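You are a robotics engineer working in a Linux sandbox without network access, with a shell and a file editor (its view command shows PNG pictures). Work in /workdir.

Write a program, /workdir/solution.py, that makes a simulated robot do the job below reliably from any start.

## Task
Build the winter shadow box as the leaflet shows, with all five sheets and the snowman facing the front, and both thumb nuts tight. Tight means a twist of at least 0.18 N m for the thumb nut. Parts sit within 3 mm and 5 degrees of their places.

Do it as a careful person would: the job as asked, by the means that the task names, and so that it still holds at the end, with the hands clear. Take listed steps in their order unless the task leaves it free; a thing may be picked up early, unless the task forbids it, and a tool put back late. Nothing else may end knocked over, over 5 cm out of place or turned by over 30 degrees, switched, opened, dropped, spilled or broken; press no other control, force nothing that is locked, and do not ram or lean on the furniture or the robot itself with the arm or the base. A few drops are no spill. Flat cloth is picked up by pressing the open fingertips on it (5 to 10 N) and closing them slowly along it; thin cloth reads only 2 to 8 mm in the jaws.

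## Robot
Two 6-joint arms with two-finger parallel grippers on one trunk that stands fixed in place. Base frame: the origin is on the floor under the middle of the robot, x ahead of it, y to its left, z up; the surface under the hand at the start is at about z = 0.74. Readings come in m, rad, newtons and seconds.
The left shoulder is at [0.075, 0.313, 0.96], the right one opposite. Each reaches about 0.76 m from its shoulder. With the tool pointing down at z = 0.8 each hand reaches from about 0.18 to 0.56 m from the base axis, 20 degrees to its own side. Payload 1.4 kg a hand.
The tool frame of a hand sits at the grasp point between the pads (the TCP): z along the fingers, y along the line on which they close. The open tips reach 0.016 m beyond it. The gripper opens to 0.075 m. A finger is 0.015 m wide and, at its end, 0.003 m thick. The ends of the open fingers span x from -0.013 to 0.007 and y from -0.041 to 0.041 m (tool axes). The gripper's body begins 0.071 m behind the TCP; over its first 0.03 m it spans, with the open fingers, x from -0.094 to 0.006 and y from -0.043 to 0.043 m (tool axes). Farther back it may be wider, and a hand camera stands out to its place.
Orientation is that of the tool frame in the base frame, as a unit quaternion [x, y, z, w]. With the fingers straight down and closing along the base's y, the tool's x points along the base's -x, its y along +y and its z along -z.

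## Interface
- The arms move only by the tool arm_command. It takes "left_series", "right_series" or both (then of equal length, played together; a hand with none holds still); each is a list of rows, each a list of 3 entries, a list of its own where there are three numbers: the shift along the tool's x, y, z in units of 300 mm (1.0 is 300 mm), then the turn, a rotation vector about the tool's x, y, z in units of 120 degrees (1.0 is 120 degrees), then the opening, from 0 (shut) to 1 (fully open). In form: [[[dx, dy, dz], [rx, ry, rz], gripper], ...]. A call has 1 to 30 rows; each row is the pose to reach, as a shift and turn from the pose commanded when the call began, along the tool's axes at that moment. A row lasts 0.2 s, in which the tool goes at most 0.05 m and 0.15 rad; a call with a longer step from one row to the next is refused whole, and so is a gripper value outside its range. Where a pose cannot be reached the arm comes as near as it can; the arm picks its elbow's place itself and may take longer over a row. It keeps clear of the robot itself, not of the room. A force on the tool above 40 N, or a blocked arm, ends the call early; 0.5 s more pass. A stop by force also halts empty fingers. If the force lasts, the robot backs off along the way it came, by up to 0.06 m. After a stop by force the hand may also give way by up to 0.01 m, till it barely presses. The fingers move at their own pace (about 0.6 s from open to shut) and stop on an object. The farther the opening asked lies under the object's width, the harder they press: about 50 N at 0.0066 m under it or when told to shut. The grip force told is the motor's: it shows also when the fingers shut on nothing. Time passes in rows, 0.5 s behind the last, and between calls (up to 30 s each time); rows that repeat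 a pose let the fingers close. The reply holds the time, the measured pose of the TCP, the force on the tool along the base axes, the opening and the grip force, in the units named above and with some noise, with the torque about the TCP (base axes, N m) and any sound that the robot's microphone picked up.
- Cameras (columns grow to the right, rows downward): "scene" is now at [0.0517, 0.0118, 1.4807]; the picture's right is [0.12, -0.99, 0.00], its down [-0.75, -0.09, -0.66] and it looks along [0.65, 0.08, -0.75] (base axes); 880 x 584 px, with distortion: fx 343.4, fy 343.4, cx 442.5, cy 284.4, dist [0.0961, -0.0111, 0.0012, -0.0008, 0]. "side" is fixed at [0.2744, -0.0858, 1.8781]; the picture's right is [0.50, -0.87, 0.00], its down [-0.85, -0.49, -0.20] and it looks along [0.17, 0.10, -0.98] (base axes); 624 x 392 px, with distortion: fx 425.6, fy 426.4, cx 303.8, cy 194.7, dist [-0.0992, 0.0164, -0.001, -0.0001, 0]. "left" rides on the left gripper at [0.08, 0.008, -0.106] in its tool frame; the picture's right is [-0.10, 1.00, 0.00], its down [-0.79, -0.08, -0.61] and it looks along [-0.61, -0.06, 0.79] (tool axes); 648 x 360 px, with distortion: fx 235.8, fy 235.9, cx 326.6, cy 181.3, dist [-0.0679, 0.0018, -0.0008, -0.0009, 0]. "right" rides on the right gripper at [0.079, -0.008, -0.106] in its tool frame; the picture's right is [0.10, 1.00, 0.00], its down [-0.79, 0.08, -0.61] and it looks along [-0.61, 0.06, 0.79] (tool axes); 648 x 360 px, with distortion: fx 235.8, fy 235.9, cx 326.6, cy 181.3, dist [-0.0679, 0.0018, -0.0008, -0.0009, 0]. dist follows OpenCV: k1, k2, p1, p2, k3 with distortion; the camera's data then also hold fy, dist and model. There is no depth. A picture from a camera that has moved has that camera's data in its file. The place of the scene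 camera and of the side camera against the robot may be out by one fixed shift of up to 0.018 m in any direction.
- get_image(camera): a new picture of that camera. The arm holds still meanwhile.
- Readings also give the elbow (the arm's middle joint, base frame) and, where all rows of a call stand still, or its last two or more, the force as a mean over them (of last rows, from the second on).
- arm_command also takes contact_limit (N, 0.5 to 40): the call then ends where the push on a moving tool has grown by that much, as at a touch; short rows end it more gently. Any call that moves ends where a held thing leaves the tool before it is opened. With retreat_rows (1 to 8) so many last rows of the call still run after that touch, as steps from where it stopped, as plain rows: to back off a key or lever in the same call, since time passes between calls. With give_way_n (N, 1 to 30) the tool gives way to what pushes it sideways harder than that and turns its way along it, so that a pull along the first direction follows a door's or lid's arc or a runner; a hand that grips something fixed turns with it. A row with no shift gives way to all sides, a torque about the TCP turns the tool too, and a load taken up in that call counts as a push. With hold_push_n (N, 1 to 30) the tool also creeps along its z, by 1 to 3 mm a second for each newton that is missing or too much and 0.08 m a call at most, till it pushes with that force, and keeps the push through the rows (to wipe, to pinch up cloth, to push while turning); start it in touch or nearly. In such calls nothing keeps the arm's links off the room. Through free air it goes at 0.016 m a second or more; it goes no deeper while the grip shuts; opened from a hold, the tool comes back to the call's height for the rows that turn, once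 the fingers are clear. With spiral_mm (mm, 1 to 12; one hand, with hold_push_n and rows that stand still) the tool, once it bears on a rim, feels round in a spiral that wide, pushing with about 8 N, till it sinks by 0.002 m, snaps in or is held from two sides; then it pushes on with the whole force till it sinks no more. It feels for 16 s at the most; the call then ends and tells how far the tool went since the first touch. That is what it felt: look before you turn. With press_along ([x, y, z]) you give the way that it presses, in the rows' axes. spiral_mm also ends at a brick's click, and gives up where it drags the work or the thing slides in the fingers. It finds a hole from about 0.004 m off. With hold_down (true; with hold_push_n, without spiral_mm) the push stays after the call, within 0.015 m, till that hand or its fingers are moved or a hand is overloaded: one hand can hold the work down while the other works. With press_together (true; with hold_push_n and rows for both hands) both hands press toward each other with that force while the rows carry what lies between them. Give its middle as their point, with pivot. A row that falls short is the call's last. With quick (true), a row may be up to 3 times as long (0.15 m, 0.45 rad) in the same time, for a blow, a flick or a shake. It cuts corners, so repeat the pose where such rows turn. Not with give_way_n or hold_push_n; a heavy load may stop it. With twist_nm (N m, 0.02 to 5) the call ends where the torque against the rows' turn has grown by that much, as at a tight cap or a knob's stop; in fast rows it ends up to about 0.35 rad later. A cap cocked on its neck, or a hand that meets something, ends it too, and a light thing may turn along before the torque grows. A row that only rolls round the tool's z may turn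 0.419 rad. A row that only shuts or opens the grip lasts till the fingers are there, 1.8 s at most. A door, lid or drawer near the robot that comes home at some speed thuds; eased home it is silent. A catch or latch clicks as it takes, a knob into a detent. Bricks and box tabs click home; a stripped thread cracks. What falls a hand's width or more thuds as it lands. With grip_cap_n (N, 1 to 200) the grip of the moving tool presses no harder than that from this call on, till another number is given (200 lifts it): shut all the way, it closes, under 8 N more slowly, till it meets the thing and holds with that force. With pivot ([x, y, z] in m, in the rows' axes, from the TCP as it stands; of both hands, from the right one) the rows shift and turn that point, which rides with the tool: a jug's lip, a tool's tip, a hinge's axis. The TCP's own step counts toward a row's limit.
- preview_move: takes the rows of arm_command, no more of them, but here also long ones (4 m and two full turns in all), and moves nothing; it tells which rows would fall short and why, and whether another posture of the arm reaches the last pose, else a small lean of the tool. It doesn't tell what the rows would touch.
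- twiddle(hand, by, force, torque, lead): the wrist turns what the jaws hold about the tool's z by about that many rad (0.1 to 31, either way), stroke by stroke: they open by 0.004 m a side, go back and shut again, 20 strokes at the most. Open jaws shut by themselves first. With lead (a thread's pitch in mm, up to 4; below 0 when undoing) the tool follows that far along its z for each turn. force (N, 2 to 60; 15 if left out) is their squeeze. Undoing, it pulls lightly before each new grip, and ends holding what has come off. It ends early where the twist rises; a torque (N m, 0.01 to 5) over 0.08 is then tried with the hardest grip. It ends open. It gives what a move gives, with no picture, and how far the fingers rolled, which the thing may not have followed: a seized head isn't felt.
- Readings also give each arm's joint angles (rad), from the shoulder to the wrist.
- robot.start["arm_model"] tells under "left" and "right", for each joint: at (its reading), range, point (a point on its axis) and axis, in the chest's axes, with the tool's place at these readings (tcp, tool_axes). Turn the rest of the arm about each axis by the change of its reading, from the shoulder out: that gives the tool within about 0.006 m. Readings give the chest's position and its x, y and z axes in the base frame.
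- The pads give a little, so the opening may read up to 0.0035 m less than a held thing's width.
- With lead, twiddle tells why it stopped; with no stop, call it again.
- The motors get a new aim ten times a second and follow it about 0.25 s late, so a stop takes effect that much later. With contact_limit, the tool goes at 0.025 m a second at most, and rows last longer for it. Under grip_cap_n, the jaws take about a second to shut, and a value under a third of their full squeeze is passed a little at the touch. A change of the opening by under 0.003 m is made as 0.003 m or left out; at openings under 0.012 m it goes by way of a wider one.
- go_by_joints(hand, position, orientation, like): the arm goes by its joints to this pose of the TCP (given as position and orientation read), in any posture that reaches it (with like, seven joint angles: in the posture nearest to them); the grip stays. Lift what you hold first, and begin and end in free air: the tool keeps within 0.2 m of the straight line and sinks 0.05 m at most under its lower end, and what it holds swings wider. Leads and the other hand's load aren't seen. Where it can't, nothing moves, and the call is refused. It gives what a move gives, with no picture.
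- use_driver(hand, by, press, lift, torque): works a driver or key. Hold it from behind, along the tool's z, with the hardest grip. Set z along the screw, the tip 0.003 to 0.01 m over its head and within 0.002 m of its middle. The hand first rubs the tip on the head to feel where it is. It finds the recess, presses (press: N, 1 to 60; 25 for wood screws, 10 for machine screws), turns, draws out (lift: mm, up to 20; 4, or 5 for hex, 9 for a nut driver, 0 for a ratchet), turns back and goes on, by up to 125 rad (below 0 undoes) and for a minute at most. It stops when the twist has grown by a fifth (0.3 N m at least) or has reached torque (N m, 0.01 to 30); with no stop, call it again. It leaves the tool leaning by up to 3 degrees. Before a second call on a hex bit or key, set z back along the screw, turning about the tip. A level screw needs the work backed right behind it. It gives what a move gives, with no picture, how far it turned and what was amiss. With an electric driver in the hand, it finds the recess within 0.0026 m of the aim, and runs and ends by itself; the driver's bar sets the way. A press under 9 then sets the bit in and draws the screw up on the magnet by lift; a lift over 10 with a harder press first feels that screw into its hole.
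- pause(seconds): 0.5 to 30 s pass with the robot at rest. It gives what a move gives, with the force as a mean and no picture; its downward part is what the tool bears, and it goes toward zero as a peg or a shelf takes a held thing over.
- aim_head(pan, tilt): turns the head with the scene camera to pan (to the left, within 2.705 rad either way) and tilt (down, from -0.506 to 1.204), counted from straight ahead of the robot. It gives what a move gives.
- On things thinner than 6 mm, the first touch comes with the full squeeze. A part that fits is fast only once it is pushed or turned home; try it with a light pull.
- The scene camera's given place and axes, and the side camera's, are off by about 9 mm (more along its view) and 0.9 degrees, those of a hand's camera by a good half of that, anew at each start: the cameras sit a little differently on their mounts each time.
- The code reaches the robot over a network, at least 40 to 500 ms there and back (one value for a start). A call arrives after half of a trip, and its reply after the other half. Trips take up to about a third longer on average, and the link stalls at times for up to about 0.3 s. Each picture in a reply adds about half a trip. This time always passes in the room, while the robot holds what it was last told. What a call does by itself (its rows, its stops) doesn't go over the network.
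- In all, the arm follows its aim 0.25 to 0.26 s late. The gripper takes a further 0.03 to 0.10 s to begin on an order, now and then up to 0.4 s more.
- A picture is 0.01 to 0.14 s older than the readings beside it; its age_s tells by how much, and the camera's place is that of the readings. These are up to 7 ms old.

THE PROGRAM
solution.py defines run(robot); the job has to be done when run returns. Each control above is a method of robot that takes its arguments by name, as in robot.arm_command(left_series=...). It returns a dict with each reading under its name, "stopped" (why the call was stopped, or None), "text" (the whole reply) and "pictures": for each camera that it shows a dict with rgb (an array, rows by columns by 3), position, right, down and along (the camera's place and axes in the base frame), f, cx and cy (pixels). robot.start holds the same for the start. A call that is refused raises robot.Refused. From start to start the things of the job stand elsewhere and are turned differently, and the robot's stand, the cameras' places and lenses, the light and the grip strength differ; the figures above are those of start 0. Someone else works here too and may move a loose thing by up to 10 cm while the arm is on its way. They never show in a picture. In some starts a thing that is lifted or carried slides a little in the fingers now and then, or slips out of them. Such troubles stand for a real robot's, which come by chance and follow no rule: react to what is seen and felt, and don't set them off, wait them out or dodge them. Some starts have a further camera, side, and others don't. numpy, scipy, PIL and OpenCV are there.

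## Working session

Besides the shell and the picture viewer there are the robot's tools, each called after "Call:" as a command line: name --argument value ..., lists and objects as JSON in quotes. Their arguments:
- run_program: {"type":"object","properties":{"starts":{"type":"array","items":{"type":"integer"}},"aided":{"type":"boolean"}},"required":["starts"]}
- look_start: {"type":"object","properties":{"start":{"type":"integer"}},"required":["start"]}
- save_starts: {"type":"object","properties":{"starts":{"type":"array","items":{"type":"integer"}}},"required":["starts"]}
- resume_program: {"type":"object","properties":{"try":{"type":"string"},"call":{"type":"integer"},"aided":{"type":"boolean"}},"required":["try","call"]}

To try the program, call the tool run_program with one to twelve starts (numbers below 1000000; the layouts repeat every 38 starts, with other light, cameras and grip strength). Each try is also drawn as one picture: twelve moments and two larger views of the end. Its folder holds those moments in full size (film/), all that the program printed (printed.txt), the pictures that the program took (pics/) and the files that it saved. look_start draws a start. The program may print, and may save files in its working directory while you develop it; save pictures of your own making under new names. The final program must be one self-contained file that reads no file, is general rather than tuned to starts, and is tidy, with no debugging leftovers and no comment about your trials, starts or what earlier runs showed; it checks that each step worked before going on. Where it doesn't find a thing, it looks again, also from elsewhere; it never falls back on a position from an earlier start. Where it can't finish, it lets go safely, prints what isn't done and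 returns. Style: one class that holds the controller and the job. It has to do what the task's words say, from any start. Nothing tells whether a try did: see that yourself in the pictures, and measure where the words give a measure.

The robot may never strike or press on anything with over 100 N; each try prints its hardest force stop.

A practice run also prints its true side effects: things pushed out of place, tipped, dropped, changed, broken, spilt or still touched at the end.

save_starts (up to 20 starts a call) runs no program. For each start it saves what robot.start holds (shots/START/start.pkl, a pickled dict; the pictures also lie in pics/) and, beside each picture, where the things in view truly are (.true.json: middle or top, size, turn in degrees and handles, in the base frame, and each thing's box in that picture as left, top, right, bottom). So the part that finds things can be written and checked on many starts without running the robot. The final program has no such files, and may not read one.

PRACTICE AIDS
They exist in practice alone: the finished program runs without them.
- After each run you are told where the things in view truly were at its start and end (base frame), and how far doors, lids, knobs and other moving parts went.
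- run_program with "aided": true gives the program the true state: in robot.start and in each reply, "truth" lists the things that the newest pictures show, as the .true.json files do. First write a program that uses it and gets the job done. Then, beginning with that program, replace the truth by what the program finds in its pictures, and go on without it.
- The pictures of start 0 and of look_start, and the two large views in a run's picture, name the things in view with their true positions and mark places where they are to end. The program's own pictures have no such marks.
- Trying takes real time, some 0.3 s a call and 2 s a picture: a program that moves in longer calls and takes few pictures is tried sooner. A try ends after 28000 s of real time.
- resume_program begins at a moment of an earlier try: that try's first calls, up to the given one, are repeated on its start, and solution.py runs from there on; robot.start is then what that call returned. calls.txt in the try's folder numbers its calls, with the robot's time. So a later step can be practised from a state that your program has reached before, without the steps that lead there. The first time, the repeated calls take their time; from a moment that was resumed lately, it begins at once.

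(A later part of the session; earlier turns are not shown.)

```bash
cd /workdir && cat src/a_head.py src/b_model.py
```

```text
"""Builds the winter shadow box with two soft arms, by camera and kinematics alone.

All poses are 4 x 4 matrices in the base frame. Lengths are in metres, except in tables that are scaled by MM.
"""
import contextlib
import functools
import itertools
import math
from types import SimpleNamespace

import cv2
import numpy as np
from scipy.spatial.transform import Rotation

MM = 1e-3
DEG = math.pi / 180


# ---------------------------------------------------------------- poses

def rotv(vector):
    return cv2.Rodrigues(np.asarray(vector, float))[0]


def logm(R):
    return Rotation.from_matrix(R).as_rotvec()


def rx(a):
    c, s = math.cos(a), math.sin(a)
    return np.array([[1, 0, 0], [0, c, -s], [0, s, c]])


def ry(a):
    c, s = math.cos(a), math.sin(a)
    return np.array([[c, 0, s], [0, 1, 0], [-s, 0, c]])


def rz(a):
    c, s = math.cos(a), math.sin(a)
    return np.array([[c, -s, 0], [s, c, 0], [0, 0, 1]])


def pose(p=(0, 0, 0), R=None):
    T = np.eye(4)
    T[:3, 3] = p
    if R is not None:
        T[:3, :3] = R
    return T


def inv(T):
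    return pose(-T[:3, :3].T @ T[:3, 3], T[:3, :3].T)


def apply(T, points):
    return np.asarray(points) @ T[:3, :3].T + T[:3, 3]


def twist(v):
    """The pose made of a shift v[:3] and a rotation vector v[3:]."""
    return pose(v[:3], rotv(v[3:]))


def untwist(T):
    return np.r_[T[:3, 3], logm(T[:3, :3])]


def shifted(T, dx=0.0, dy=0.0, dz=0.0):
    return pose((dx, dy, dz)) @ T


def heading(T, axis=0):
    return math.atan2(T[1, axis], T[0, axis])


def wrap(angle):
    return (angle + math.pi) % (2 * math.pi) - math.pi


def unit(v):
    return v / (np.linalg.norm(v, axis=-1, keepdims=True) + 1e-12)


def aim(yaw=0.0, pitch=0.0):
    """Tool axes with the camera behind the fingers as seen along yaw, the fingers leaning ahead by pitch."""
    return rz(yaw) @ ry(math.pi - pitch)


def between(A, B, step=0.02, turn=0.08):
    """Poses on the straight way from A to B, without A."""
    shift, spin = B[:3, 3] - A[:3, 3], logm(A[:3, :3].T @ B[:3, :3])
    n = max(1, math.ceil(np.linalg.norm(shift) / step), math.ceil(np.linalg.norm(spin) / turn))
    return [pose(A[:3, 3] + shift * k / n, A[:3, :3] @ rotv(spin * k / n)) for k in range(1, n + 1)]


# ---------------------------------------------------------------- the arms

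SIDE = {"left": 1.0, "right": -1.0}
OTHER = {"left": "right", "right": "left"}
SHOULDER = np.array([0.06, 0.3, 0.96])
OUTSET, UPPER, FORE, ELBOW_SET, LINK, HAND, CRANK = 0.0204, 0.264, 0.2523, 0.2402, 0.0739, 0.1663, 0.0445
Q_LOW = np.array([-2.58, -1.53, 0.30, -1.535, 0.04, -2.059])
Q_HIGH = np.array([3.0, 2.059, 3.05, 1.535, 3.10, 2.059])
LAG = np.array([[7, 18, 12, 13, 11, 10], [7, 20, 16, 15, 11, 10]]) * 1e-3
PLAY = np.array([3, 2, 1, 1, 1, 1]) * 1e-3
STIFFNESS = np.array([80, 80, 80, 10, 10, 10.0])
GIVE = np.array([0, 0.9, 0.5, 7, 7, 0]) * 1e-3
LEVERS = np.array([0.45, 0.45, 0.35, 0.25, 0.18, 0.1])
JAW = 0.075
PINCH = np.array([-1, 0, 9]) * MM


def skeleton(hand, q):
    """The tool pose, and a point on each joint's axis with that axis."""
    s = SIDE[hand]
    base = rz(-s * q[0])
    slopes = q[1], q[1] + q[2] - ELBOW_SET, q[1] + q[2] + q[3]
    points = [SHOULDER * [1, s, 1]]
    points.append(points[0] + OUTSET * base[:, 0])
    for length, slope in zip((UPPER, FORE, LINK), slopes):
        points.append(points[-1] + length * (base @ [math.sin(slope), 0, math.cos(slope)]))
    points.append(points[-1])
    wrist = base @ ry(slopes[2])
    R = wrist @ rx(-s * (q[4] - math.pi / 2)) @ rz(-s * q[5])
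    axes = [-s * base[:, 2], base[:, 1], base[:, 1], base[:, 1], -s * wrist[:, 0], -s * R[:, 2]]
    return pose(points[-1] + R @ [CRANK, 0, HAND], R), np.array(points), np.array(axes)


def sag(hand, q):
    """How far the arm's own weight bends each joint beyond its motor."""
    T, points, axes = skeleton(hand, q)
    masses = [(1, points[1:3].mean(0), 1.0), (2, points[2:4].mean(0), 1.0), (3, points[4], 0.5),
              (5, apply(T, (-0.03, 0, -0.1)), 0.9)]
    return GIVE * sum(np.cross(at - points, [0, 0, -9.8 * mass]) * axes * (np.arange(6) <= link)[:, None]
                      for link, at, mass in masses).sum(1)


def forward(hand, q):
    return skeleton(hand, q)[0]


def jacobian(T, points, axes):
    """How a pose T shifts and turns, in its own axes, for a turn about each of the axes."""
    return np.vstack([(np.cross(axes, T[:3, 3] - points) @ T[:3, :3]).T, (axes @ T[:3, :3]).T])


def inverse(hand, T):
    """Joint angles for a tool pose; out of reach, the elbow's angle comes out beyond its range."""
    s, R = SIDE[hand], T[:3, :3]
    w = T[:3, 3] - R @ [CRANK, 0, HAND] - SHOULDER * [1, s, 1]
    swing = math.atan2(w[1], w[0])
    M = rz(-swing) @ R
    slope = math.atan2(-M[0, 2], -M[2, 2]) + math.pi
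    r, z = math.hypot(w[0], w[1]) - OUTSET - LINK * math.sin(slope), w[2] - LINK * math.cos(slope)
    c = (r * r + z * z - UPPER ** 2 - FORE ** 2) / (2 * UPPER * FORE)
    bend = math.acos(max(-1.0, min(1.0, c)))
    lift = math.atan2(r, z) - math.atan2(FORE * math.sin(bend), UPPER + FORE * math.cos(bend))
    elbow = bend + ELBOW_SET - max(0.0, c - 1.0)
    return np.array([-s * swing, lift, elbow, slope - lift - elbow,
                     math.pi / 2 + s * math.asin(max(-1.0, min(1.0, M[1, 2]))), -s * math.atan2(M[1, 0], M[1, 1])])


def sharpened(hand, q, T, weights):
    """Joint angles near q that agree with a reading of the tool's pose; weights tell how much finer that is."""
    here, points, axes = skeleton(hand, q)
    weights = np.repeat(weights, 3)
    rows = np.vstack([jacobian(here, points, axes) * weights[:, None], np.eye(6)])
    return q + np.linalg.lstsq(rows, np.r_[untwist(inv(here) @ T) * weights, np.zeros(6)], rcond=None)[0]


def slack(q):
    """The least room that a joint has left in its range; a stretched elbow counts by the reach left."""
    bend = q[2] - ELBOW_SET
    return float(min((q - Q_LOW).min(), (Q_HIGH - q).min(), 1.5 * (0.96 - math.cos(max(bend, 0.0)) + min(bend, 0.0))))


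def length(*stops):
    """Roughly how far the hand moves along a chain of joint angles."""
    return float(np.linalg.norm(np.diff(stops, axis=0) * LEVERS, axis=1).sum())


def hand_blocks(hand, opening):
    """The hand as blocks of eight corners each, in the tool frame."""
    def block(near, far):
        return np.array([(x, y, z) for z, xs, ys in (near, far) for x in xs for y in ys], float) * MM

    half, side = opening / MM / 2, 8 * SIDE[hand]
    levels = [(16, -9, 2.6), (-10, -31, 7.5), (-40, -58, 20), (-55, -94, 26), (-72, -94, 26)]
    blocks = []
    for s in (1, -1):
        cuts = [(z, (x, 6), (s * half, s * (half + thick))) for z, x, thick in levels]
        blocks += [block(a, b) for a, b in zip(cuts, cuts[1:])]
    for z0, z1, xs, ys in ((-60, -101, (-94, 6), (-43, 43)), (-101, -200, (-78, -11), (-33, 33)),
                           (-108, -120, (-11, 75), (side - 6, side + 6)),
                           (-99, -133, (72, 105), (side - 13, side + 13))):
        blocks.append(block((z0, xs, ys), (z1, xs, ys)))
    return blocks


def spread(block, gap=0.012):
    """Points that cover the faces of a block."""
    cube = block.reshape(2, 2, 2, 3)
    counts = [math.ceil(np.linalg.norm(np.diff(cube, axis=k), axis=-1).max() / gap) + 1 for k in range(3)]
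    blends = [np.c_[1 - t, t] for t in (np.linspace(0, 1, n) for n in counts)]
    points = np.einsum("ai,bj,ck,ijkx->abcx", *blends, cube)
    outside = np.ones(counts, bool)
    outside[1:-1, 1:-1, 1:-1] = False
    return points[outside]


@functools.lru_cache(maxsize=None)
def hand_points(hand, opening_mm):
    """Points on the hand, and the room that each should be given."""
    points = np.vstack([spread(block, 0.007 if block[0, 2] > 0 else 0.016)
                        for block in hand_blocks(hand, opening_mm * MM)])
    points = points[np.unique((points * 1e4).round(), axis=0, return_index=True)[1]]
    return points, np.clip(-0.06 * points[:, 2], 0, 0.005)


def distance(points, room, solids):
    """The least gap between some points, each with its room round it, and some solids."""
    frames, low, high = (np.array(column) for column in zip(*solids))
    local = np.einsum("sni,sij->snj", points - frames[:, None, :3, 3], frames[:, :3, :3], optimize=True)
    out = np.maximum(low[:, None] - local, local - high[:, None])
    return float((np.linalg.norm(np.maximum(out, 0), axis=-1) + np.minimum(out.max(-1), 0) - room).min())


def near(points, solids, margin):
    """Those solids that may come within margin of the points."""
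    frames, low, high = (np.array(column) for column in zip(*solids))
    middle = np.einsum("sij,sj->si", frames[:, :3, :3], (low + high) / 2) + frames[:, :3, 3]
    half = np.einsum("sij,sj->si", np.abs(frames[:, :3, :3]), (high - low) / 2) + margin
    close = ((middle - half < points.max(0)) & (middle + half > points.min(0))).all(1)
    return list(itertools.compress(solids, close))


def solid_points(solids, gap=0.012):
    return np.vstack([apply(frame, spread(np.array(list(itertools.product(*zip(low, high)))), gap))
                      for frame, low, high in solids])


def eased(count):
    """Shares of a way, up to all of it, that start and end gently."""
    t = np.arange(1, count + 1) / count
    return t - 0.7 * np.sin(2 * math.pi * t) / (2 * math.pi)

# ---------------------------------------------------------------- the kit
# The box frame has its origin on the table under the middle of the shadow box, x to its back and y to its left.
# An outline is an array of rows: a point, the edge's direction there, and the way it must face to be seen.
# A solid is a box given as (pose, low corner, high corner).

BOARD_LOW, BOARD_HIGH = np.array([-116, -360, 0]) * MM, np.array([144, 360, 9]) * MM
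BOARD_TOP, FLOOR_TOP, RING_TOP, WALL_TOP, ROOF_TOP, STUD_TOP = np.array([9, 21, 27.7, 123, 131, 141.5]) * MM
THREAD_TOP, THREAD_PITCH = 136.5 * MM, 1 * MM
PERCH = THREAD_TOP - ROOF_TOP
WALL_MIDDLE, WALL_FRONT = 75.7 * MM, -32 * MM
STUDS = np.array([[20, 78.3], [20, -78.3]]) * MM
RINGS = {"snowman": np.array([-54, 40]) * MM, "fir": np.array([-54, -45]) * MM}
SLOTS = {"night sky": 60 * MM, "village": 40 * MM, "fir wood": 20 * MM, "snowdrift": 0.0, "front arch": -20 * MM}
RAILS_X, RAILS_Y = (np.arange(5) * 45 - 76) * MM, 235 * MM
RAILS = [pose((x, RAILS_Y, BOARD_TOP)) for x in RAILS_X]
SHEET_COLOURS = dict(zip(SLOTS, ("blue", "purple", "green", "white", "red")))
SHEET_MIDDLE = np.array([0, 0, 50]) * MM


def solid(low, high, T=None, scale=MM):
    return np.eye(4) if T is None else T, np.minimum(low, high) * scale, np.maximum(low, high) * scale


def moved_solids(T, solids):
    return [(T @ frame, low, high) for frame, low, high in solids]


def moved(T, outline):
    return np.hstack([apply(T, outline[:, :3]), outline[:, 3:6] @ T[:3, :3].T, outline[:, 6:] @ T[:3, :3].T])


def line(a, b, count, facing=(0, 0, 0), scale=MM):
    a, b = np.array(a) * scale, np.array(b) * scale
    points = a + (b - a) * ((np.arange(count) + 0.5) / count)[:, None]
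    return np.hstack([points, np.tile(np.r_[unit(b - a), facing], (count, 1))])


def circle(centre, radius, count, facing=0):
    a = np.arange(count) * 2 * math.pi / count
    out = np.c_[np.cos(a), np.sin(a), 0 * a]
    return np.hstack([np.array(centre) + radius * out, np.cross([0, 0, 1], out), facing * out])


def frame_model():
    """Outline and solids of the shadow box's frame."""
    edges = [line((-74, -90, 21), (-74, 90, 21), 24), line((73.5, -60, 21), (73.5, 60, 21), 16)]
    solids = [solid((-74, -90, 9), (74, 90, 21))]
    for s in (1, -1):
        solids += [solid((-32, s * 73.5, 21), (72, s * 87, 123)), solid((-31, s * 64.5, 21), (71, s * 73.5, 122.5))]
        edges += [line((-74, s * 90, 21), (-40, s * 90, 21), 5), line((-32, s * 87, 123), (72, s * 87, 123), 20)]
        for x, tooth in ((-32, -31), (72, 71)):
            edges += [line((x, s * 87, 21), (x, s * 87, 123), 18), line((x, s * 74, 123), (x, s * 87, 123), 3),
                      line((tooth, s * 64.5, 21), (tooth, s * 64.5, 111), 14)]
        for x in (slot / MM for slot in SLOTS.values()):
            edges.append(line((x - 3, s * 73.5, 123), (x + 3, s * 73.5, 123), 2))
            for e in (1, -1):
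                edges += [line((x + e * 2.17, s * 64.5, 24), (x + e * 2.17, s * 64.5, 105), 10, (0, -s, 0)),
                          line((x + e * 4.2, s * 66.5, 123), (x + e * 4.2, s * 71.5, 123), 2)]
            if x < 50:
                edges.append(line((x + 6.2, s * 64.5, 123), (x + 13.8, s * 64.5, 123), 3))
    for x, y in RINGS.values():
        edges += [circle((x, y, RING_TOP), 17.2 * MM, 24), circle((x, y, RING_TOP), 13.55 * MM, 20)]
    return np.vstack(edges), solids


def board_model():
    """Outline and solids of the board, with its rails and the blocks at the frame's corners."""
    edges = [line((x, -360, 9), (x, 360, 9), 60) for x in (-115.8, 143.6)]
    edges += [line((-116, y, 9), (144, y, 9), 24) for y in (-360, 360)]
    solids = [solid(BOARD_LOW, BOARD_HIGH, scale=1)]
    solids += [solid((x * 52, y * 68, 9), (x * 82.5, y * 98.5, 17)) for x in (1, -1) for y in (1, -1)]
    for x in RAILS_X / MM:
        edges += [line((x - 8.3, 175, z), (x - 8.3, 295, z), 10) for z in (9, 22)]
        solids.append(solid((x - 8.3, 174.5, 9), (x + 8.3, 295.5, 22)))
    return np.vstack(edges), solids


FRAME_OUTLINE, FRAME_SOLIDS = frame_model()
BOARD_OUTLINE, BOARD_SOLIDS = board_model()
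ROOF_PLACE = solid((-36, -92, 123), (76, 92, 131))
BODY = [solid((-200, -500, 0), (182, 500, 860)), solid((-200, -500, 0), (160, 500, 905)),
        solid((-50, 215, 0), (145, 385, 1000)), solid((-50, -215, 0), (145, -385, 1000))]


def finger_outline(opening):
    """The fingers' outline as their own hand's camera sees it."""
    edges = []
    for s in (1, -1):
        def at(x, thick, z):
            return np.array([x, s * (opening / MM / 2 + thick), z])

        tip, heel = at(5.6, 2.56, 15.8), at(-8.1, 0, 16)
        kink = at(5.07, 7.49, -10)
        for a, b, count in ((tip, kink, 12), (kink, at(5.55, 23.65, -50), 16), (heel, at(-46.6, 1.83, -30), 14),
                            (at(6, 0, 16), heel, 5), (tip, at(5.6, 0, 15.8), 3)):
            edges.append(line(a + 0.18 * (b - a), b - 0.12 * (b - a), count))
    return np.vstack(edges)


def ball(centre, radius, low, high, colour):
    angles = np.linspace(*np.arcsin(np.clip((np.array([low, high]) - centre) / radius, -1, 1)), 9)[:-1]
    return [(radius * math.cos(a), centre + radius * math.sin(a), colour) for a in angles]


def band(radii, heights, lean=0.0, count=16):
    """Points on circles about z, each with a surface normal that leans up from the level by lean."""
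    rings = [circle((0, 0, z * MM), r * MM, count, 1) for r, z in np.broadcast(radii, heights)]
    points = np.vstack(rings)
    return np.c_[points[:, :3], points[:, 6:8] * math.cos(lean), np.full(len(points), math.sin(lean))]


def turned_part(profile, **facts):
    """A solid of revolution about z, from rows of radius, height and the colour of the way to the next row."""
    rim = np.array([row[:2] for row in profile], float) * MM
    normals, colours = unit(np.diff(rim, axis=0)[:, ::-1] * [1, -1]), [row[2] for row in profile]
    levels = np.arange(rim[0, 1] + 0.5 * MM, rim[-1, 1], 1.5 * MM)
    radii = np.interp(levels, rim[:, 1], rim[:, 0])

    def hidden(points, eye):
        way = (eye - points)[:, None]
        along = (levels - points[:, 2:]) / (way[..., 2] + 1e-9)
        passing = np.linalg.norm(points[:, None, :2] + along[..., None] * way[..., :2], axis=-1)
        return ((along > 0) & (passing < radii - 0.35 * MM)).any(1)

    def outline(eye):
        bearing, out = math.atan2(eye[1], eye[0]), math.hypot(eye[0], eye[1])
        rows = [np.zeros((0, 9))]
        for k, (a, b, (nr, nz)) in enumerate(zip(rim, rim[1:], normals)):
            cosine = (nr * a[0] - nz * (eye[2] - a[1])) / (nr * out + 1e-12)
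            for angle in (math.acos(cosine), -math.acos(cosine)) if abs(cosine) < 1 else ():
                ends = [rz(bearing + angle) @ [r, 0, z] for r, z in (a, b)]
                rows.append(line(*ends, max(1, round(np.linalg.norm(b - a) / (2 * MM))), scale=1))
            if k:
                ring = circle((0, 0, a[1]), a[0], max(6, round(a[0] / (0.4 * MM))))
                radial = ring[:, :2] @ eye[:2] / max(a[0], 1e-6) - a[0]
                below, above = (n[0] * radial + n[1] * (eye[2] - a[1]) > 0 for n in normals[k - 1:k + 1])
                rows.append(ring[(below | above) if colours[k - 1] != colours[k] else below != above])
        rows = np.vstack(rows)
        return rows[~hidden(rows[:, :3], eye)]

    radius, height = rim.max(0)
    step = np.linspace(rim[0, 1], height, 1 + math.ceil((height - rim[0, 1]) / 0.02))
    widths = [radii[(levels > a) & (levels < b)].max() for a, b in zip(step, step[1:])]
    return SimpleNamespace(
        outline=outline, hidden=hidden, own=[], sheet=False, radius=radius, height=height, **facts,
        solids=[solid((-w, -w, a), (w, w, b), scale=1) for w, a, b in zip(widths, step, step[1:])])


def brick_outline(x, y, low, high, count):
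    corners = [(-x, -y), (x, -y), (x, y), (-x, y)]
    return np.vstack([line((*a, z0), (*(a if z0 != z1 else b), z1), count if z0 == z1 else 2)
                      for a, b in zip(corners, corners[1:] + corners[:1])
                      for z0, z1 in ((low, low), (high, high), (low, high))])


def square_part(outline, solids, **facts):
    return SimpleNamespace(outline=outline, own=solids, solids=solids, lying=None, **facts)


def chain(corners, gap):
    return np.vstack([line((0, *a), (0, *b), max(1, round(math.dist(a, b) / gap)))
                      for a, b in zip(corners, corners[1:])])


def sheet_part(edges, fields, marks):
    """A sheet, from the edges of its window or moon, the fields that are filled within its rim, and its front's marks.

    Its borders are points just on it and just off it, counted from its middle.
    """
    rim, picture = brick_outline(2, 70, 0, 100, 16), chain(edges, 6)
    rows = np.vstack([chain([(70, 0), (-70, 0), (-70, 100), (70, 100), (70, 0)], 12), picture[::2]])
    onto = np.cross(rows[:, 3:6], [5 * MM, 0, 0])
    bars = [(-70, 0, 70, 12), (-70, 88, 70, 100), (-70, 0, -58, 100), (58, 0, 70, 100), *fields]

    def outline(eye):
        face = moved(pose((math.copysign(2 * MM, eye[0]), 0, 0)), picture)
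        return np.vstack([rim, face]) if abs(unit(eye)[0]) > 0.3 else rim

    return square_part(
        outline, [solid((-2, -70, 0), (2, 70, 100))], sheet=True, waist=94 * MM, width=4 * MM,
        borders=np.array([onto, -onto]) + rows[:, :3] - SHEET_MIDDLE, marks=np.array([(-2, *at) for at in marks]) * MM,
        bars=[solid((-2, *bar[:2]), (2, *bar[2:])) for bar in bars])


def rim_grips():
    """The ways to grip a sheet's rim, by its faces or across a bar: a cost, the tool's pose and the width."""
    x, y, z = np.eye(3)
    places = [((0, along, 50 + s * 44), s * z) for s in (1, -1) for along in (-50, -22, 22, 50)]
    places += [((0, s * 64, up), s * y) for s in (1, -1) for up in (20, 46, 60, 74)]
    for (point, outward), s, pitch, depth in itertools.product(places, (1, -1), np.arange(-3, 5) * 15 * DEG, (8, 3.5)):
        for back, closing, width in ((outward, s * x, 4), (x, s * outward, 12), (-x, s * outward, 12)):
            pinch = point + back * (7 * (math.cos(pitch) + abs(math.sin(pitch))) - depth)
            T = pose(pinch * MM, np.c_[np.cross(closing, back), closing, back] @ aim(0, pitch)) @ pose(-PINCH)
            yield 0.04 * width + 0.5 * abs(pitch) - 0.07 * depth, T, width * MM


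# A part's paint tells where each colour shows on it; its first colour is the one to look for.
# Its waist is the height of the place to grip, and its width the size across that place.
# A figure may lie on its side, with the given tilt of its axis and height of its origin.
STUD = turned_part([(2.9, 123, "steel")] + ball(138.6, 2.9, 138.6, 141.5, "steel") + [(0, 141.5, "steel")])
SNOWMAN = turned_part(
    [(0, 0, "pink"), (12.6, 0, "pink"), (12.6, 7.2, "pink")] + ball(19, 13, 7.2, 30.6, "white")
    + ball(38.2, 9.5, 30.6, 45.9, "white")
    + [(5.5, 45.9, "black"), (10, 45.9, "black"), (10, 48.1, "black"), (7.5, 48.1, "teal"), (7.5, 51, "teal"),
       (6.5, 51, "black"), (6.5, 59, "black"), (0, 59, "black")],
    paint={"pink": np.vstack([band(12.6, [1.5, 5]), band(8, 0, -math.pi / 2)]),
           "white": np.vstack([band(12.5, [17, 23], 0.2), band(9, 37)]),
           "black": np.vstack([band(6.5, [53, 57]), band(4, 59, math.pi / 2)])},
    waist=19 * MM, width=26 * MM, lying=(95.5 * DEG, 14.8 * MM))
FIR = turned_part(
    [(0, 0, "yellow"), (12.8, 0, "yellow"), (12.8, 7, "yellow"), (3.5, 7, "brown"), (3.5, 13, "green"),
     (14.4, 13, "green"), (14.4, 21.1, "green"), (8.9, 28.4, "green"), (11.4, 28.4, "green"), (11.4, 36.2, "green"),
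     (6.9, 42, "green"), (8.1, 42, "green"), (0, 61, "green")],
    paint={"green": np.vstack([band(14, [15, 20]), band([10.5, 11, 6.5, 3], [25, 33, 44, 52], 0.4)]),
           "yellow": np.vstack([band(12.6, [1.5, 5], -0.7), band(8, 0, -math.pi / 2)])},
    waist=18 * MM, width=28.5 * MM, lying=(101 * DEG, 18.2 * MM))
NUT = turned_part(
    [(0, 0, "brass"), (6.2, 0, "brass"), (6.2, 3.9, "brass"), (12.5, 3.9, "brass"), (12.5, 12.8, "face"),
     (2.9, 12.8, "hole"), (0, 12.8, "hole")],
    paint={"yellow": np.vstack([band([6, 11], 13, math.pi / 2), band(12.7, [6, 11])]),
           "not yellow": band(19, 8, math.pi / 2)},
    waist=9 * MM, width=25.6 * MM, lying=None)
ROOF_OUTLINE = np.vstack([brick_outline(56, 92, 0, 8, 16), brick_outline(9, 17.2, 8, 30, 5)]
                         + [circle(np.array([0, y, 8]) * MM, 3.7 * MM, 10) for y in (-78, 78)])
ROOF = square_part(
    lambda eye: ROOF_OUTLINE, [solid((-56, -92, 0), (56, 92, 8)), solid((-9, -17.2, 8), (9, 17.2, 30))],
    paint={"red": np.vstack([band([3, 8], 30, math.pi / 2), band(9, [14, 24])]),
           "white": band([42, 52], 8, math.pi / 2)},
    sheet=False, waist=21 * MM)
WINDOW = [(58, 24), (58, 88), (-58, 88), (-58, 24)]
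ARCH = [(58, 15), (58, 66), (37, 86), (-37, 86), (-58, 66), (-58, 15), (58, 15)]
MOON = [(-31 + 9.5 * math.cos(a), 72 + 9.5 * math.sin(a)) for a in np.arange(13) * 30 * DEG]
SHEETS = {
    "night sky": sheet_part(MOON, [(-58, 0, 58, 88)], [(45, 79), (22, 71), (-3, 81), (-50, 56), (-12, 50), (50, 50)]),
    "village": sheet_part(WINDOW, [(-43, 0, 48, 66)], [(41, 38), (30.5, 38), (-22, 34), (-35, 34)]),
    "fir wood": sheet_part(WINDOW, [(-56, 0, 56, 62)], [(42, 39.5), (46, 23.5), (20, 22.5), (-43.5, 36), (-46, 22)]),
    "snowdrift": sheet_part(WINDOW, [(-58, 0, 58, 28)], [(48.5, 94), (5, 94), (-39.5, 94)]),
    "front arch": sheet_part(ARCH, [(-58, 70, -45, 88), (45, 70, 58, 88)], [(0, 94), (52, 84), (-52, 84)])}
NOSE = np.array([(r, 0, 38) for r in (10.5, 11.5, 12.5, 13.5)]) * MM
BUTTONS_AND_EYES = np.array([(12.6, 0, 15.7), (12.5, 0, 23.2), (8.6, 3.4, 41.2), (8.6, -3.4, 41.2)]) * MM
FIGURES, NUTS = ("snowman", "fir"), ("first nut", "second nut")
PARTS = {"snowman": SNOWMAN, "fir": FIR, "roof": ROOF, **dict.fromkeys(NUTS, NUT), **SHEETS}

# The poses against the box in which each part is in its place.
SEATS = {**{name: [pose((x, y, FLOOR_TOP), rz(math.pi))] for name, (x, y) in RINGS.items()},
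         **{name: [pose((x, 0, FLOOR_TOP))] for name, x in SLOTS.items()},
         "roof": [pose((STUDS[0, 0], 0, WALL_TOP), rz(turn)) for turn in (0, math.pi)],
         **{name: [pose((x, y, ROOF_TOP))] for name, (x, y) in zip(NUTS, STUDS)}}


def patch(xs, ys, z):
    return np.array([(x * MM, y * MM, z * MM, 0, 0, 1) for x in xs for y in ys])


BOX_PAINT = {"wood": np.vstack([patch([-108, -96], range(-350, 351, 50), 9), patch([-80, -40, 0], [-350, 350], 9)]),
             "not wood": np.vstack([patch([-126, -140], range(-350, 351, 50), 0),
                                    patch([-80, -40, 0], [-372, 372], 0)]),
             "white": patch([-66, -20, 20, 60], [-15, 15], 21)}


def box_outline(eye, roof):
    """The outline of the frame with its studs, and of the roof if that has a pose."""
    studs = [moved(pose((x, y, 0)), STUD.outline(eye - [x, y, 0])[::2]) for x, y in STUDS]
    return np.vstack([FRAME_OUTLINE, *studs, *([] if roof is None else [moved(roof, ROOF_OUTLINE)] * 2)])


def lies(T):
    return T[2, 2] < 0.7


def closest_twin(part, T, other):
    """Of the poses that look like T, the one that is turned most like the other."""
    turns = (0, math.pi) if part.own else np.arange(360) * DEG
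    return T @ pose(R=max((rz(a) for a in turns), key=lambda R: np.sum(T[:3, :3] @ R * other[:3, :3])))
```

```bash
cd /workdir && cat src/e_control.py src/f_look.py
```

```text
# ---------------------------------------------------------------- the controller and the job

# The calibration holds for each arm: joint offsets, joint play, the shoulder's twist and the camera's twist.
# Behind both arms stand x, y and yaw of the box.
BLOCK = {"left": 0, "right": 24}
ARM_MEAN = np.r_[np.zeros(6), -3e-3, -1.7e-3, -0.5e-3, np.zeros(15)]
ARM_SPREAD = np.r_[0.012, 0.02, 0.02, 0.06, 0.05, 0.03, [0.7e-3] * 6, [0.015] * 3, [0.02] * 3, [0.005] * 3, [0.008] * 3]
MEETING_ZONE = (0.3, -0.12, 0.27), (0.48, 0.12, 0.42)
WORK_X = 0.385
SHEET_LOOKS = (0.38, ((10, 55), (90, 60))), (0.26, ((-10, 45), (50, 78), (110, 50))), (0.22, ((30, 35), (80, 65)))
STROKE_YAWS = np.arange(-180, 181, 4) * DEG


class Trouble(Exception):
    """A step cannot be done from where things are now."""


class Blocked(Trouble):
    """A hand cannot get to where it is wanted."""


class Moved(Trouble):
    """A thing is not where the plan had it; one that is named has to be searched for."""


class ShadowBoxBuilder:
    def __init__(self, robot):
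        self.robot = robot
        self.reading = robot.start
        self.table = 0.74
        self.state = np.r_[ARM_MEAN, ARM_MEAN, 1.0, 0, 0]
        self.doubt = np.diag(np.r_[ARM_SPREAD, ARM_SPREAD, 1e-4, 1e-4, 1e-4] ** 2)
        self.arms = {}
        for hand in SIDE:
            q = self.read_joints(hand)
            self.arms[hand] = SimpleNamespace(
                sent=self.read_tool(hand), sure=True, q=q, play=np.zeros(6), strain=np.zeros(6), lag=LAG.copy(),
                plan=None, jaw=self.opening(hand),
                eye=inv(forward(hand, q)) @ make_view(robot.start["pictures"][hand]).pose)
        self.things, self.racked = {}, {}
        self.done, self.lost, self.tried = [], [], []
        self.face_known = self.roof_known = False
        self.back = math.inf
        self.home_of_box = None
        self.random = np.random.default_rng(0)

    # ------------------------------------------------------------ readings and calibration

    def read_tool(self, hand):
        return pose(self.reading[hand + "_position"],
                    Rotation.from_quat(self.reading[hand + "_orientation"]).as_matrix())

    def read_joints(self, hand):
        return sharpened(hand, np.delete(self.reading[hand + "_joint angles"], 2), self.read_tool(hand), (5.0, 0.8))

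    def opening(self, hand):
        return self.reading[hand + "_opening"]

    def errors(self, hand):
        return self.state[BLOCK[hand]:BLOCK[hand] + 24].reshape(4, 6)

    def mount(self, hand):
        shoulder = pose(SHOULDER * [1, SIDE[hand], 1])
        return shoulder @ twist(self.errors(hand)[2]) @ inv(shoulder)

    def joints(self, hand):
        """The joints' true angles."""
        arm, (offsets, play) = self.arms[hand], self.errors(hand)[:2]
        return arm.q + offsets + sag(hand, arm.q) + play * arm.play

    def tool(self, hand, q=None):
        return self.mount(hand) @ forward(hand, self.joints(hand) if q is None else q)

    def eye(self, hand):
        return self.arms[hand].eye @ twist(self.errors(hand)[3])

    def solve(self, hand, T):
        return inverse(hand, inv(self.mount(hand)) @ T)

    def reserve(self, hand, T):
        """The room that the joints have left at a tool pose; below zero it is out of reach."""
        return slack(self.solve(hand, T) - self.errors(hand)[0]) - 0.03

    @property
    def box(self):
        return pose((self.state[48], self.state[49], self.table), rz(self.state[50]))

    def learn(self, measure, noise):
        """One step of an iterated Kalman filter; measure() gives the miss and its slope at the present state."""
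        before = self.state.copy()
        for _ in range(3):
            miss, slope = measure()
            gain = self.doubt @ slope.T @ np.linalg.inv(slope @ self.doubt @ slope.T + noise)
            self.state = before + gain @ (miss + slope @ (self.state - before))
        print("DBG d2", round(float((m:=miss + slope @ (self.state - before)) @ np.linalg.solve(slope @ self.doubt @ slope.T + noise, m))), end=" ")
        self.doubt = self.doubt - gain @ slope @ self.doubt
        self.doubt = (self.doubt + self.doubt.T) / 2

    def loosen_box(self, shift, turn):
        self.doubt[48:, 48:] += np.diag([shift, shift, turn]) ** 2

    def box_in_camera(self, hand):
        """Where the hand's camera should see the box, and how that twists with the state."""
        first, mount, box = BLOCK[hand], self.mount(hand), self.box
        T, points, axes = skeleton(hand, self.joints(hand))
        camera = mount @ T @ self.eye(hand)
        slope = np.zeros((6, len(self.state)))
        joints = jacobian(box, apply(mount, points), axes @ mount[:3, :3].T)
        slope[:, first:first + 12] = -np.hstack([joints, joints * self.arms[hand].play])
        for column, frame in ((12, pose(apply(mount, points[0]))), (18, camera)):
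            slope[:3, first + column:first + column + 3] = -box[:3, :3].T @ frame[:3, :3]
            slope[:, first + column + 3:first + column + 6] = -jacobian(box, frame[:3, 3], frame[:3, :3].T)
        slope[:2, 48:50], slope[5, 50] = box[:2, :2].T, 1
        return inv(camera) @ box, slope

    # ------------------------------------------------------------ moving

    def note(self, reply):
        self.reading = reply
        for hand, arm in self.arms.items():
            self.follow(arm, self.read_joints(hand))

    @staticmethod
    def follow(arm, q):
        arm.play, arm.q = np.clip(arm.play + (q - arm.q) / PLAY, -1, 1), q

    def send(self, series, **options):
        """Plays poses, given as the readings count them, to the motors. Tells whether all of them ran."""
        rows = {}
        for hand, poses in series.items():
            arm = self.arms[hand]
            steps = [untwist(inv(arm.sent) @ T) for T in poses]
            rows[hand + "_series"] = [[list(step[:3] / 0.3), list(step[3:] / (120 * DEG)), min(1.0, arm.jaw / JAW)]
                                      for step in steps]
        reply = self.robot.arm_command(**rows, **options)
        self.note(reply)
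        for hand, poses in series.items():
            self.arms[hand].sent = poses[-1]
        complete = not reply["stopped"] and "short" not in reply["text"]
        complete or print("DBG stop", reply["stopped"], [l for l in reply["text"].split("\n") if l.split(":")[0] not in reply or "short" in l])
        for hand in series:
            if not (complete and self.arms[hand].sure):
                self.regain(hand)
        for hand in SIDE:
            name = self.held(hand)
            if name and self.opening(hand) < 0.0015:
                self.put(name, self.where(name))
                self.lost.append(name)
                raise Trouble(f"the {name} has slipped out of the fingers")
        return complete

    def regain(self, hand):
        """After a call that ended early, makes the commanded pose a known one again."""
        arm, here = self.arms[hand], self.read_tool(hand)
        arm.sent, arm.strain, arm.sure = here, np.zeros(6), True
        try:
            self.note(self.robot.go_by_joints(
                hand=hand, position=list(here[:3, 3]), orientation=list(Rotation.from_matrix(here[:3, :3]).as_quat()),
                like=self.reading[hand + "_joint angles"]))
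        except self.robot.Refused:
            arm.sure = False

    def commands(self, hand, path, forces=None):
        """Motor angles that carry the joints along a path of true angles in spite of friction and play.

        forces holds for each step the force, in the base frame, that the fingertips are to exert.
        """
        arm = self.arms[hand]
        offsets, play = self.errors(hand)[:2]
        lead = inverse(hand, arm.sent) - arm.q - arm.strain
        push = np.clip(lead / np.where(lead > 0, *arm.lag), -1, 1)
        last, result = self.joints(hand), []
        for k, q in enumerate(path):
            push, last = np.clip(push + (q - last) / 0.002, -1, 1), q
            arm.strain = np.zeros(6)
            if forces is not None:
                T, points, axes = skeleton(hand, q)
                arm.strain = np.cross(axes, apply(T, PINCH) - points) @ forces[k] / STIFFNESS
            lag = np.where(push > 0, *arm.lag) - play
            result.append(q - offsets - sag(hand, q - offsets) + push * lag + arm.strain)
        return result

    def play_out(self, commands, **options):
        """Sends motor angles for one hand or both, with rows put in between where a step is too long."""
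        last = {hand: self.arms[hand].sent for hand in commands}
        series = {hand: [] for hand in commands}
        for row in zip(*commands.values()):
            goals = {hand: forward(hand, np.clip(q, Q_LOW, Q_HIGH)) for hand, q in zip(commands, row)}
            ways = {hand: between(last[hand], goals[hand], 0.047, 0.14) for hand in commands}
            for hand, way in ways.items():
                series[hand] += way + way[-1:] * (max(map(len, ways.values())) - len(way))
            last = goals
        count = max(map(len, series.values()))
        return all(self.send({hand: poses[k:k + 30] for hand, poses in series.items()}, **options)
                   for k in range(0, count, 30))

    def drive(self, paths, forces=None, **options):
        commands = {hand: self.commands(hand, path, forces and forces[hand]) for hand, path in paths.items()}
        for hand, path in paths.items():
            for q in path[:-3]:
                self.follow(self.arms[hand], q - self.errors(hand)[0] - sag(hand, q))
        done = self.play_out(commands, **options)
        for hand, path in paths.items() if done and not forces else ():
            self.learn_lag(hand, np.diff(path, axis=0)[-4:])
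        return done

    def learn_lag(self, hand, steps):
        """Notes how far friction keeps those joints behind that have just made their last steps in one direction."""
        arm = self.arms[hand]
        lead = inverse(hand, arm.sent) - arm.q
        for lag, usual, way in zip(arm.lag, LAG, (1, -1)):
            steady = (way * steps > -1e-4).all(0) & (way * steps.sum(0) > 0.012)
            lag += 0.3 * steady * (np.clip(way * lead, 0.3 * usual, 2.5 * usual) - lag)

    def straight(self, hand, goal, step=0.012, force=None, start=None):
        """Moves the tool in a straight line, towards the end of it pushing with force if that is given."""
        way = between(self.tool(hand) if start is None else start, goal, step, 5 * step)
        way += way[-1:] * (1 if force is None else 3)
        if min(self.reserve(hand, T) for T in way) < -0.06:
            raise Blocked(f"the {hand} hand does not reach {goal[:3, 3].round(3)}")
        shares = np.clip(np.arange(4 - len(way), 4) / 3, 0, 1)
        return self.drive({hand: [self.solve(hand, T) for T in way]},
                          None if force is None else {hand: np.outer(shares, force)})

    def grip(self, hand, opening, force=200):
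        self.arms[hand].jaw = opening
        self.send({hand: [self.arms[hand].sent]}, grip_cap_n=force)
        return self.opening(hand)

    def settle(self, hand, goal, point=PINCH, tolerance=0.7 * MM):
        """Brings a point that rides with the tool over its place at the goal.

        A joint cannot creep, so the wrist's joints step back a little and come again to where they are needed.
        """
        arm, target, bias = self.arms[hand], apply(goal, point), np.zeros(6)
        for _ in range(5):
            here, q = self.tool(hand), self.joints(hand)
            miss = target - apply(here, point)
            if np.linalg.norm(miss[:2]) < tolerance and abs(miss[2]) < 3 * MM:
                return True
            _, points, axes = skeleton(hand, q)
            slope = np.cross(axes, apply(here, point) - points).T
            if np.linalg.norm(miss) > 4 * MM or np.linalg.svd(slope[:2, 3:5])[1][-1] < 0.07:
                self.straight(hand, goal, 0.004, start=shifted(goal, dz=0.008))
                continue
            change = np.zeros(6)
            change[3:5] = np.linalg.solve(slope[:2, 3:5], miss[:2])
            way = np.where(np.abs(slope[2]) > 0.03, -np.sign(slope[2]), np.sign(change)) * (np.abs(change) > 1e-3)
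            there = arm.q + way * (change * way + np.where(way > 0, *arm.lag) + bias)
            back = arm.q + way * (np.minimum(change * way, 0) - np.where(way < 0, *arm.lag) - 0.014)
            self.play_out({hand: [back, back, (back + 2 * there) / 3, there, there]})
            bias += 0.6 * way * np.clip(q + change - self.joints(hand), -0.005, 0.005)
        return False

    # ------------------------------------------------------------ looking

    def mark_robot(self, view):
        view.covered[:] = 0
        for hand in SIDE:
            T, own = self.tool(hand), hand == view.camera
            for block in hand_blocks(hand, self.opening(hand))[:9 if own else None]:
                cover(view, apply(T, spread(block, 0.03)), 3 if own else 5)
            if not own:
                joints = apply(self.mount(hand), skeleton(hand, self.joints(hand))[1])
                cube = 0.04 * np.array(list(itertools.product((-1, 1), repeat=3)))
                for a, b in zip(joints[1:4], joints[2:5]):
                    cover(view, np.vstack([a + cube, b + cube]), 2)

    def snap(self, camera):
        """A view, taken once the arm is steady, whose pose is calibrated and in which the robot's parts are marked."""
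        for _ in range(4):
            view = make_view(self.robot.get_image(camera=camera)["pictures"][camera])
            view.camera = camera
            if camera not in SIDE:
                break
            arm, before = self.arms[camera], self.tool(camera)
            self.follow(arm, sharpened(camera, arm.q, view.pose @ inv(arm.eye), (12.0, 6.0)))
            view.pose = self.tool(camera) @ self.eye(camera)
            if np.linalg.norm(self.tool(camera)[:3, 3] - before[:3, 3]) < 0.0015:
                break
        self.mark_robot(view)
        return view

    def calibrate_eye(self, hand):
        """Finds how the camera sits on its hand, from the outline of the open fingers."""
        view, outline = self.snap(hand), finger_outline(self.opening(hand))
        view.covered[:] = 0
        tool = self.tool(hand)
        fits = [fit_pose([view], lambda eye: outline, tool @ pose(np.array(shift) * 4 * MM), [0.012] * 3 + [0.02] * 3,
                         reaches=(10, 7, 5, 3, 2, 2)) for shift in itertools.product((-1, 1), repeat=3)]
        best = max(fits, key=lambda fit: fit.match)
        if best.match < 0.8:
            return False
        seen = inv(view.pose) @ best.pose

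        def measure():
            eye, slope = self.eye(hand), np.zeros((6, len(self.state)))
            slope[:3, BLOCK[hand] + 18:BLOCK[hand] + 21] = -eye[:3, :3]
            slope[:, BLOCK[hand] + 21:BLOCK[hand] + 24] = -jacobian(np.eye(4), eye[:3, 3], eye[:3, :3].T)
            return untwist(eye @ seen), slope

        self.learn(measure, 3 * np.linalg.inv(best.information + np.eye(6)))
        return True

    def sight_box(self, view, search=False):
        """Finds the box in a view and corrects the view's pose by it; a hand's view also teaches the calibration."""
        box, solids, roof = self.box, self.solids(), self.things["roof"].pose if self.roof_known else None
        span = 0.07 if view.camera not in SIDE else 0.15 if search else 0.0
        fit = fit_box(view, box, solids, span, roof)
        if not span and fit.match < 0.74 and fit.count >= 90:
            fit = max(fit, fit_box(view, box, solids, 0.03, roof), key=lambda fit: fit.match)
        print('DBG sight', view.camera, span, round(fit.match,2), fit.count, untwist(inv(box) @ fit.pose)*1000)
        if fit.count < 90 or fit.match < (0.74 if roof is None else 0.68 if span else 0.58):
            return False
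        seen = inv(view.pose) @ fit.pose
        view.pose = box @ inv(seen)
        if view.camera in SIDE:
            def measure():
                expected, slope = self.box_in_camera(view.camera)
                return untwist(inv(expected) @ seen), slope

            self.loosen_box(0.2 * MM, 0.5e-3)
            noise = 2 * np.linalg.inv(fit.information + np.eye(6)) + np.diag([0.5 * MM] * 3 + [0.002] * 3) ** 2
            self.learn(measure, noise)
            view.pose = self.box @ inv(seen)
        return True
```

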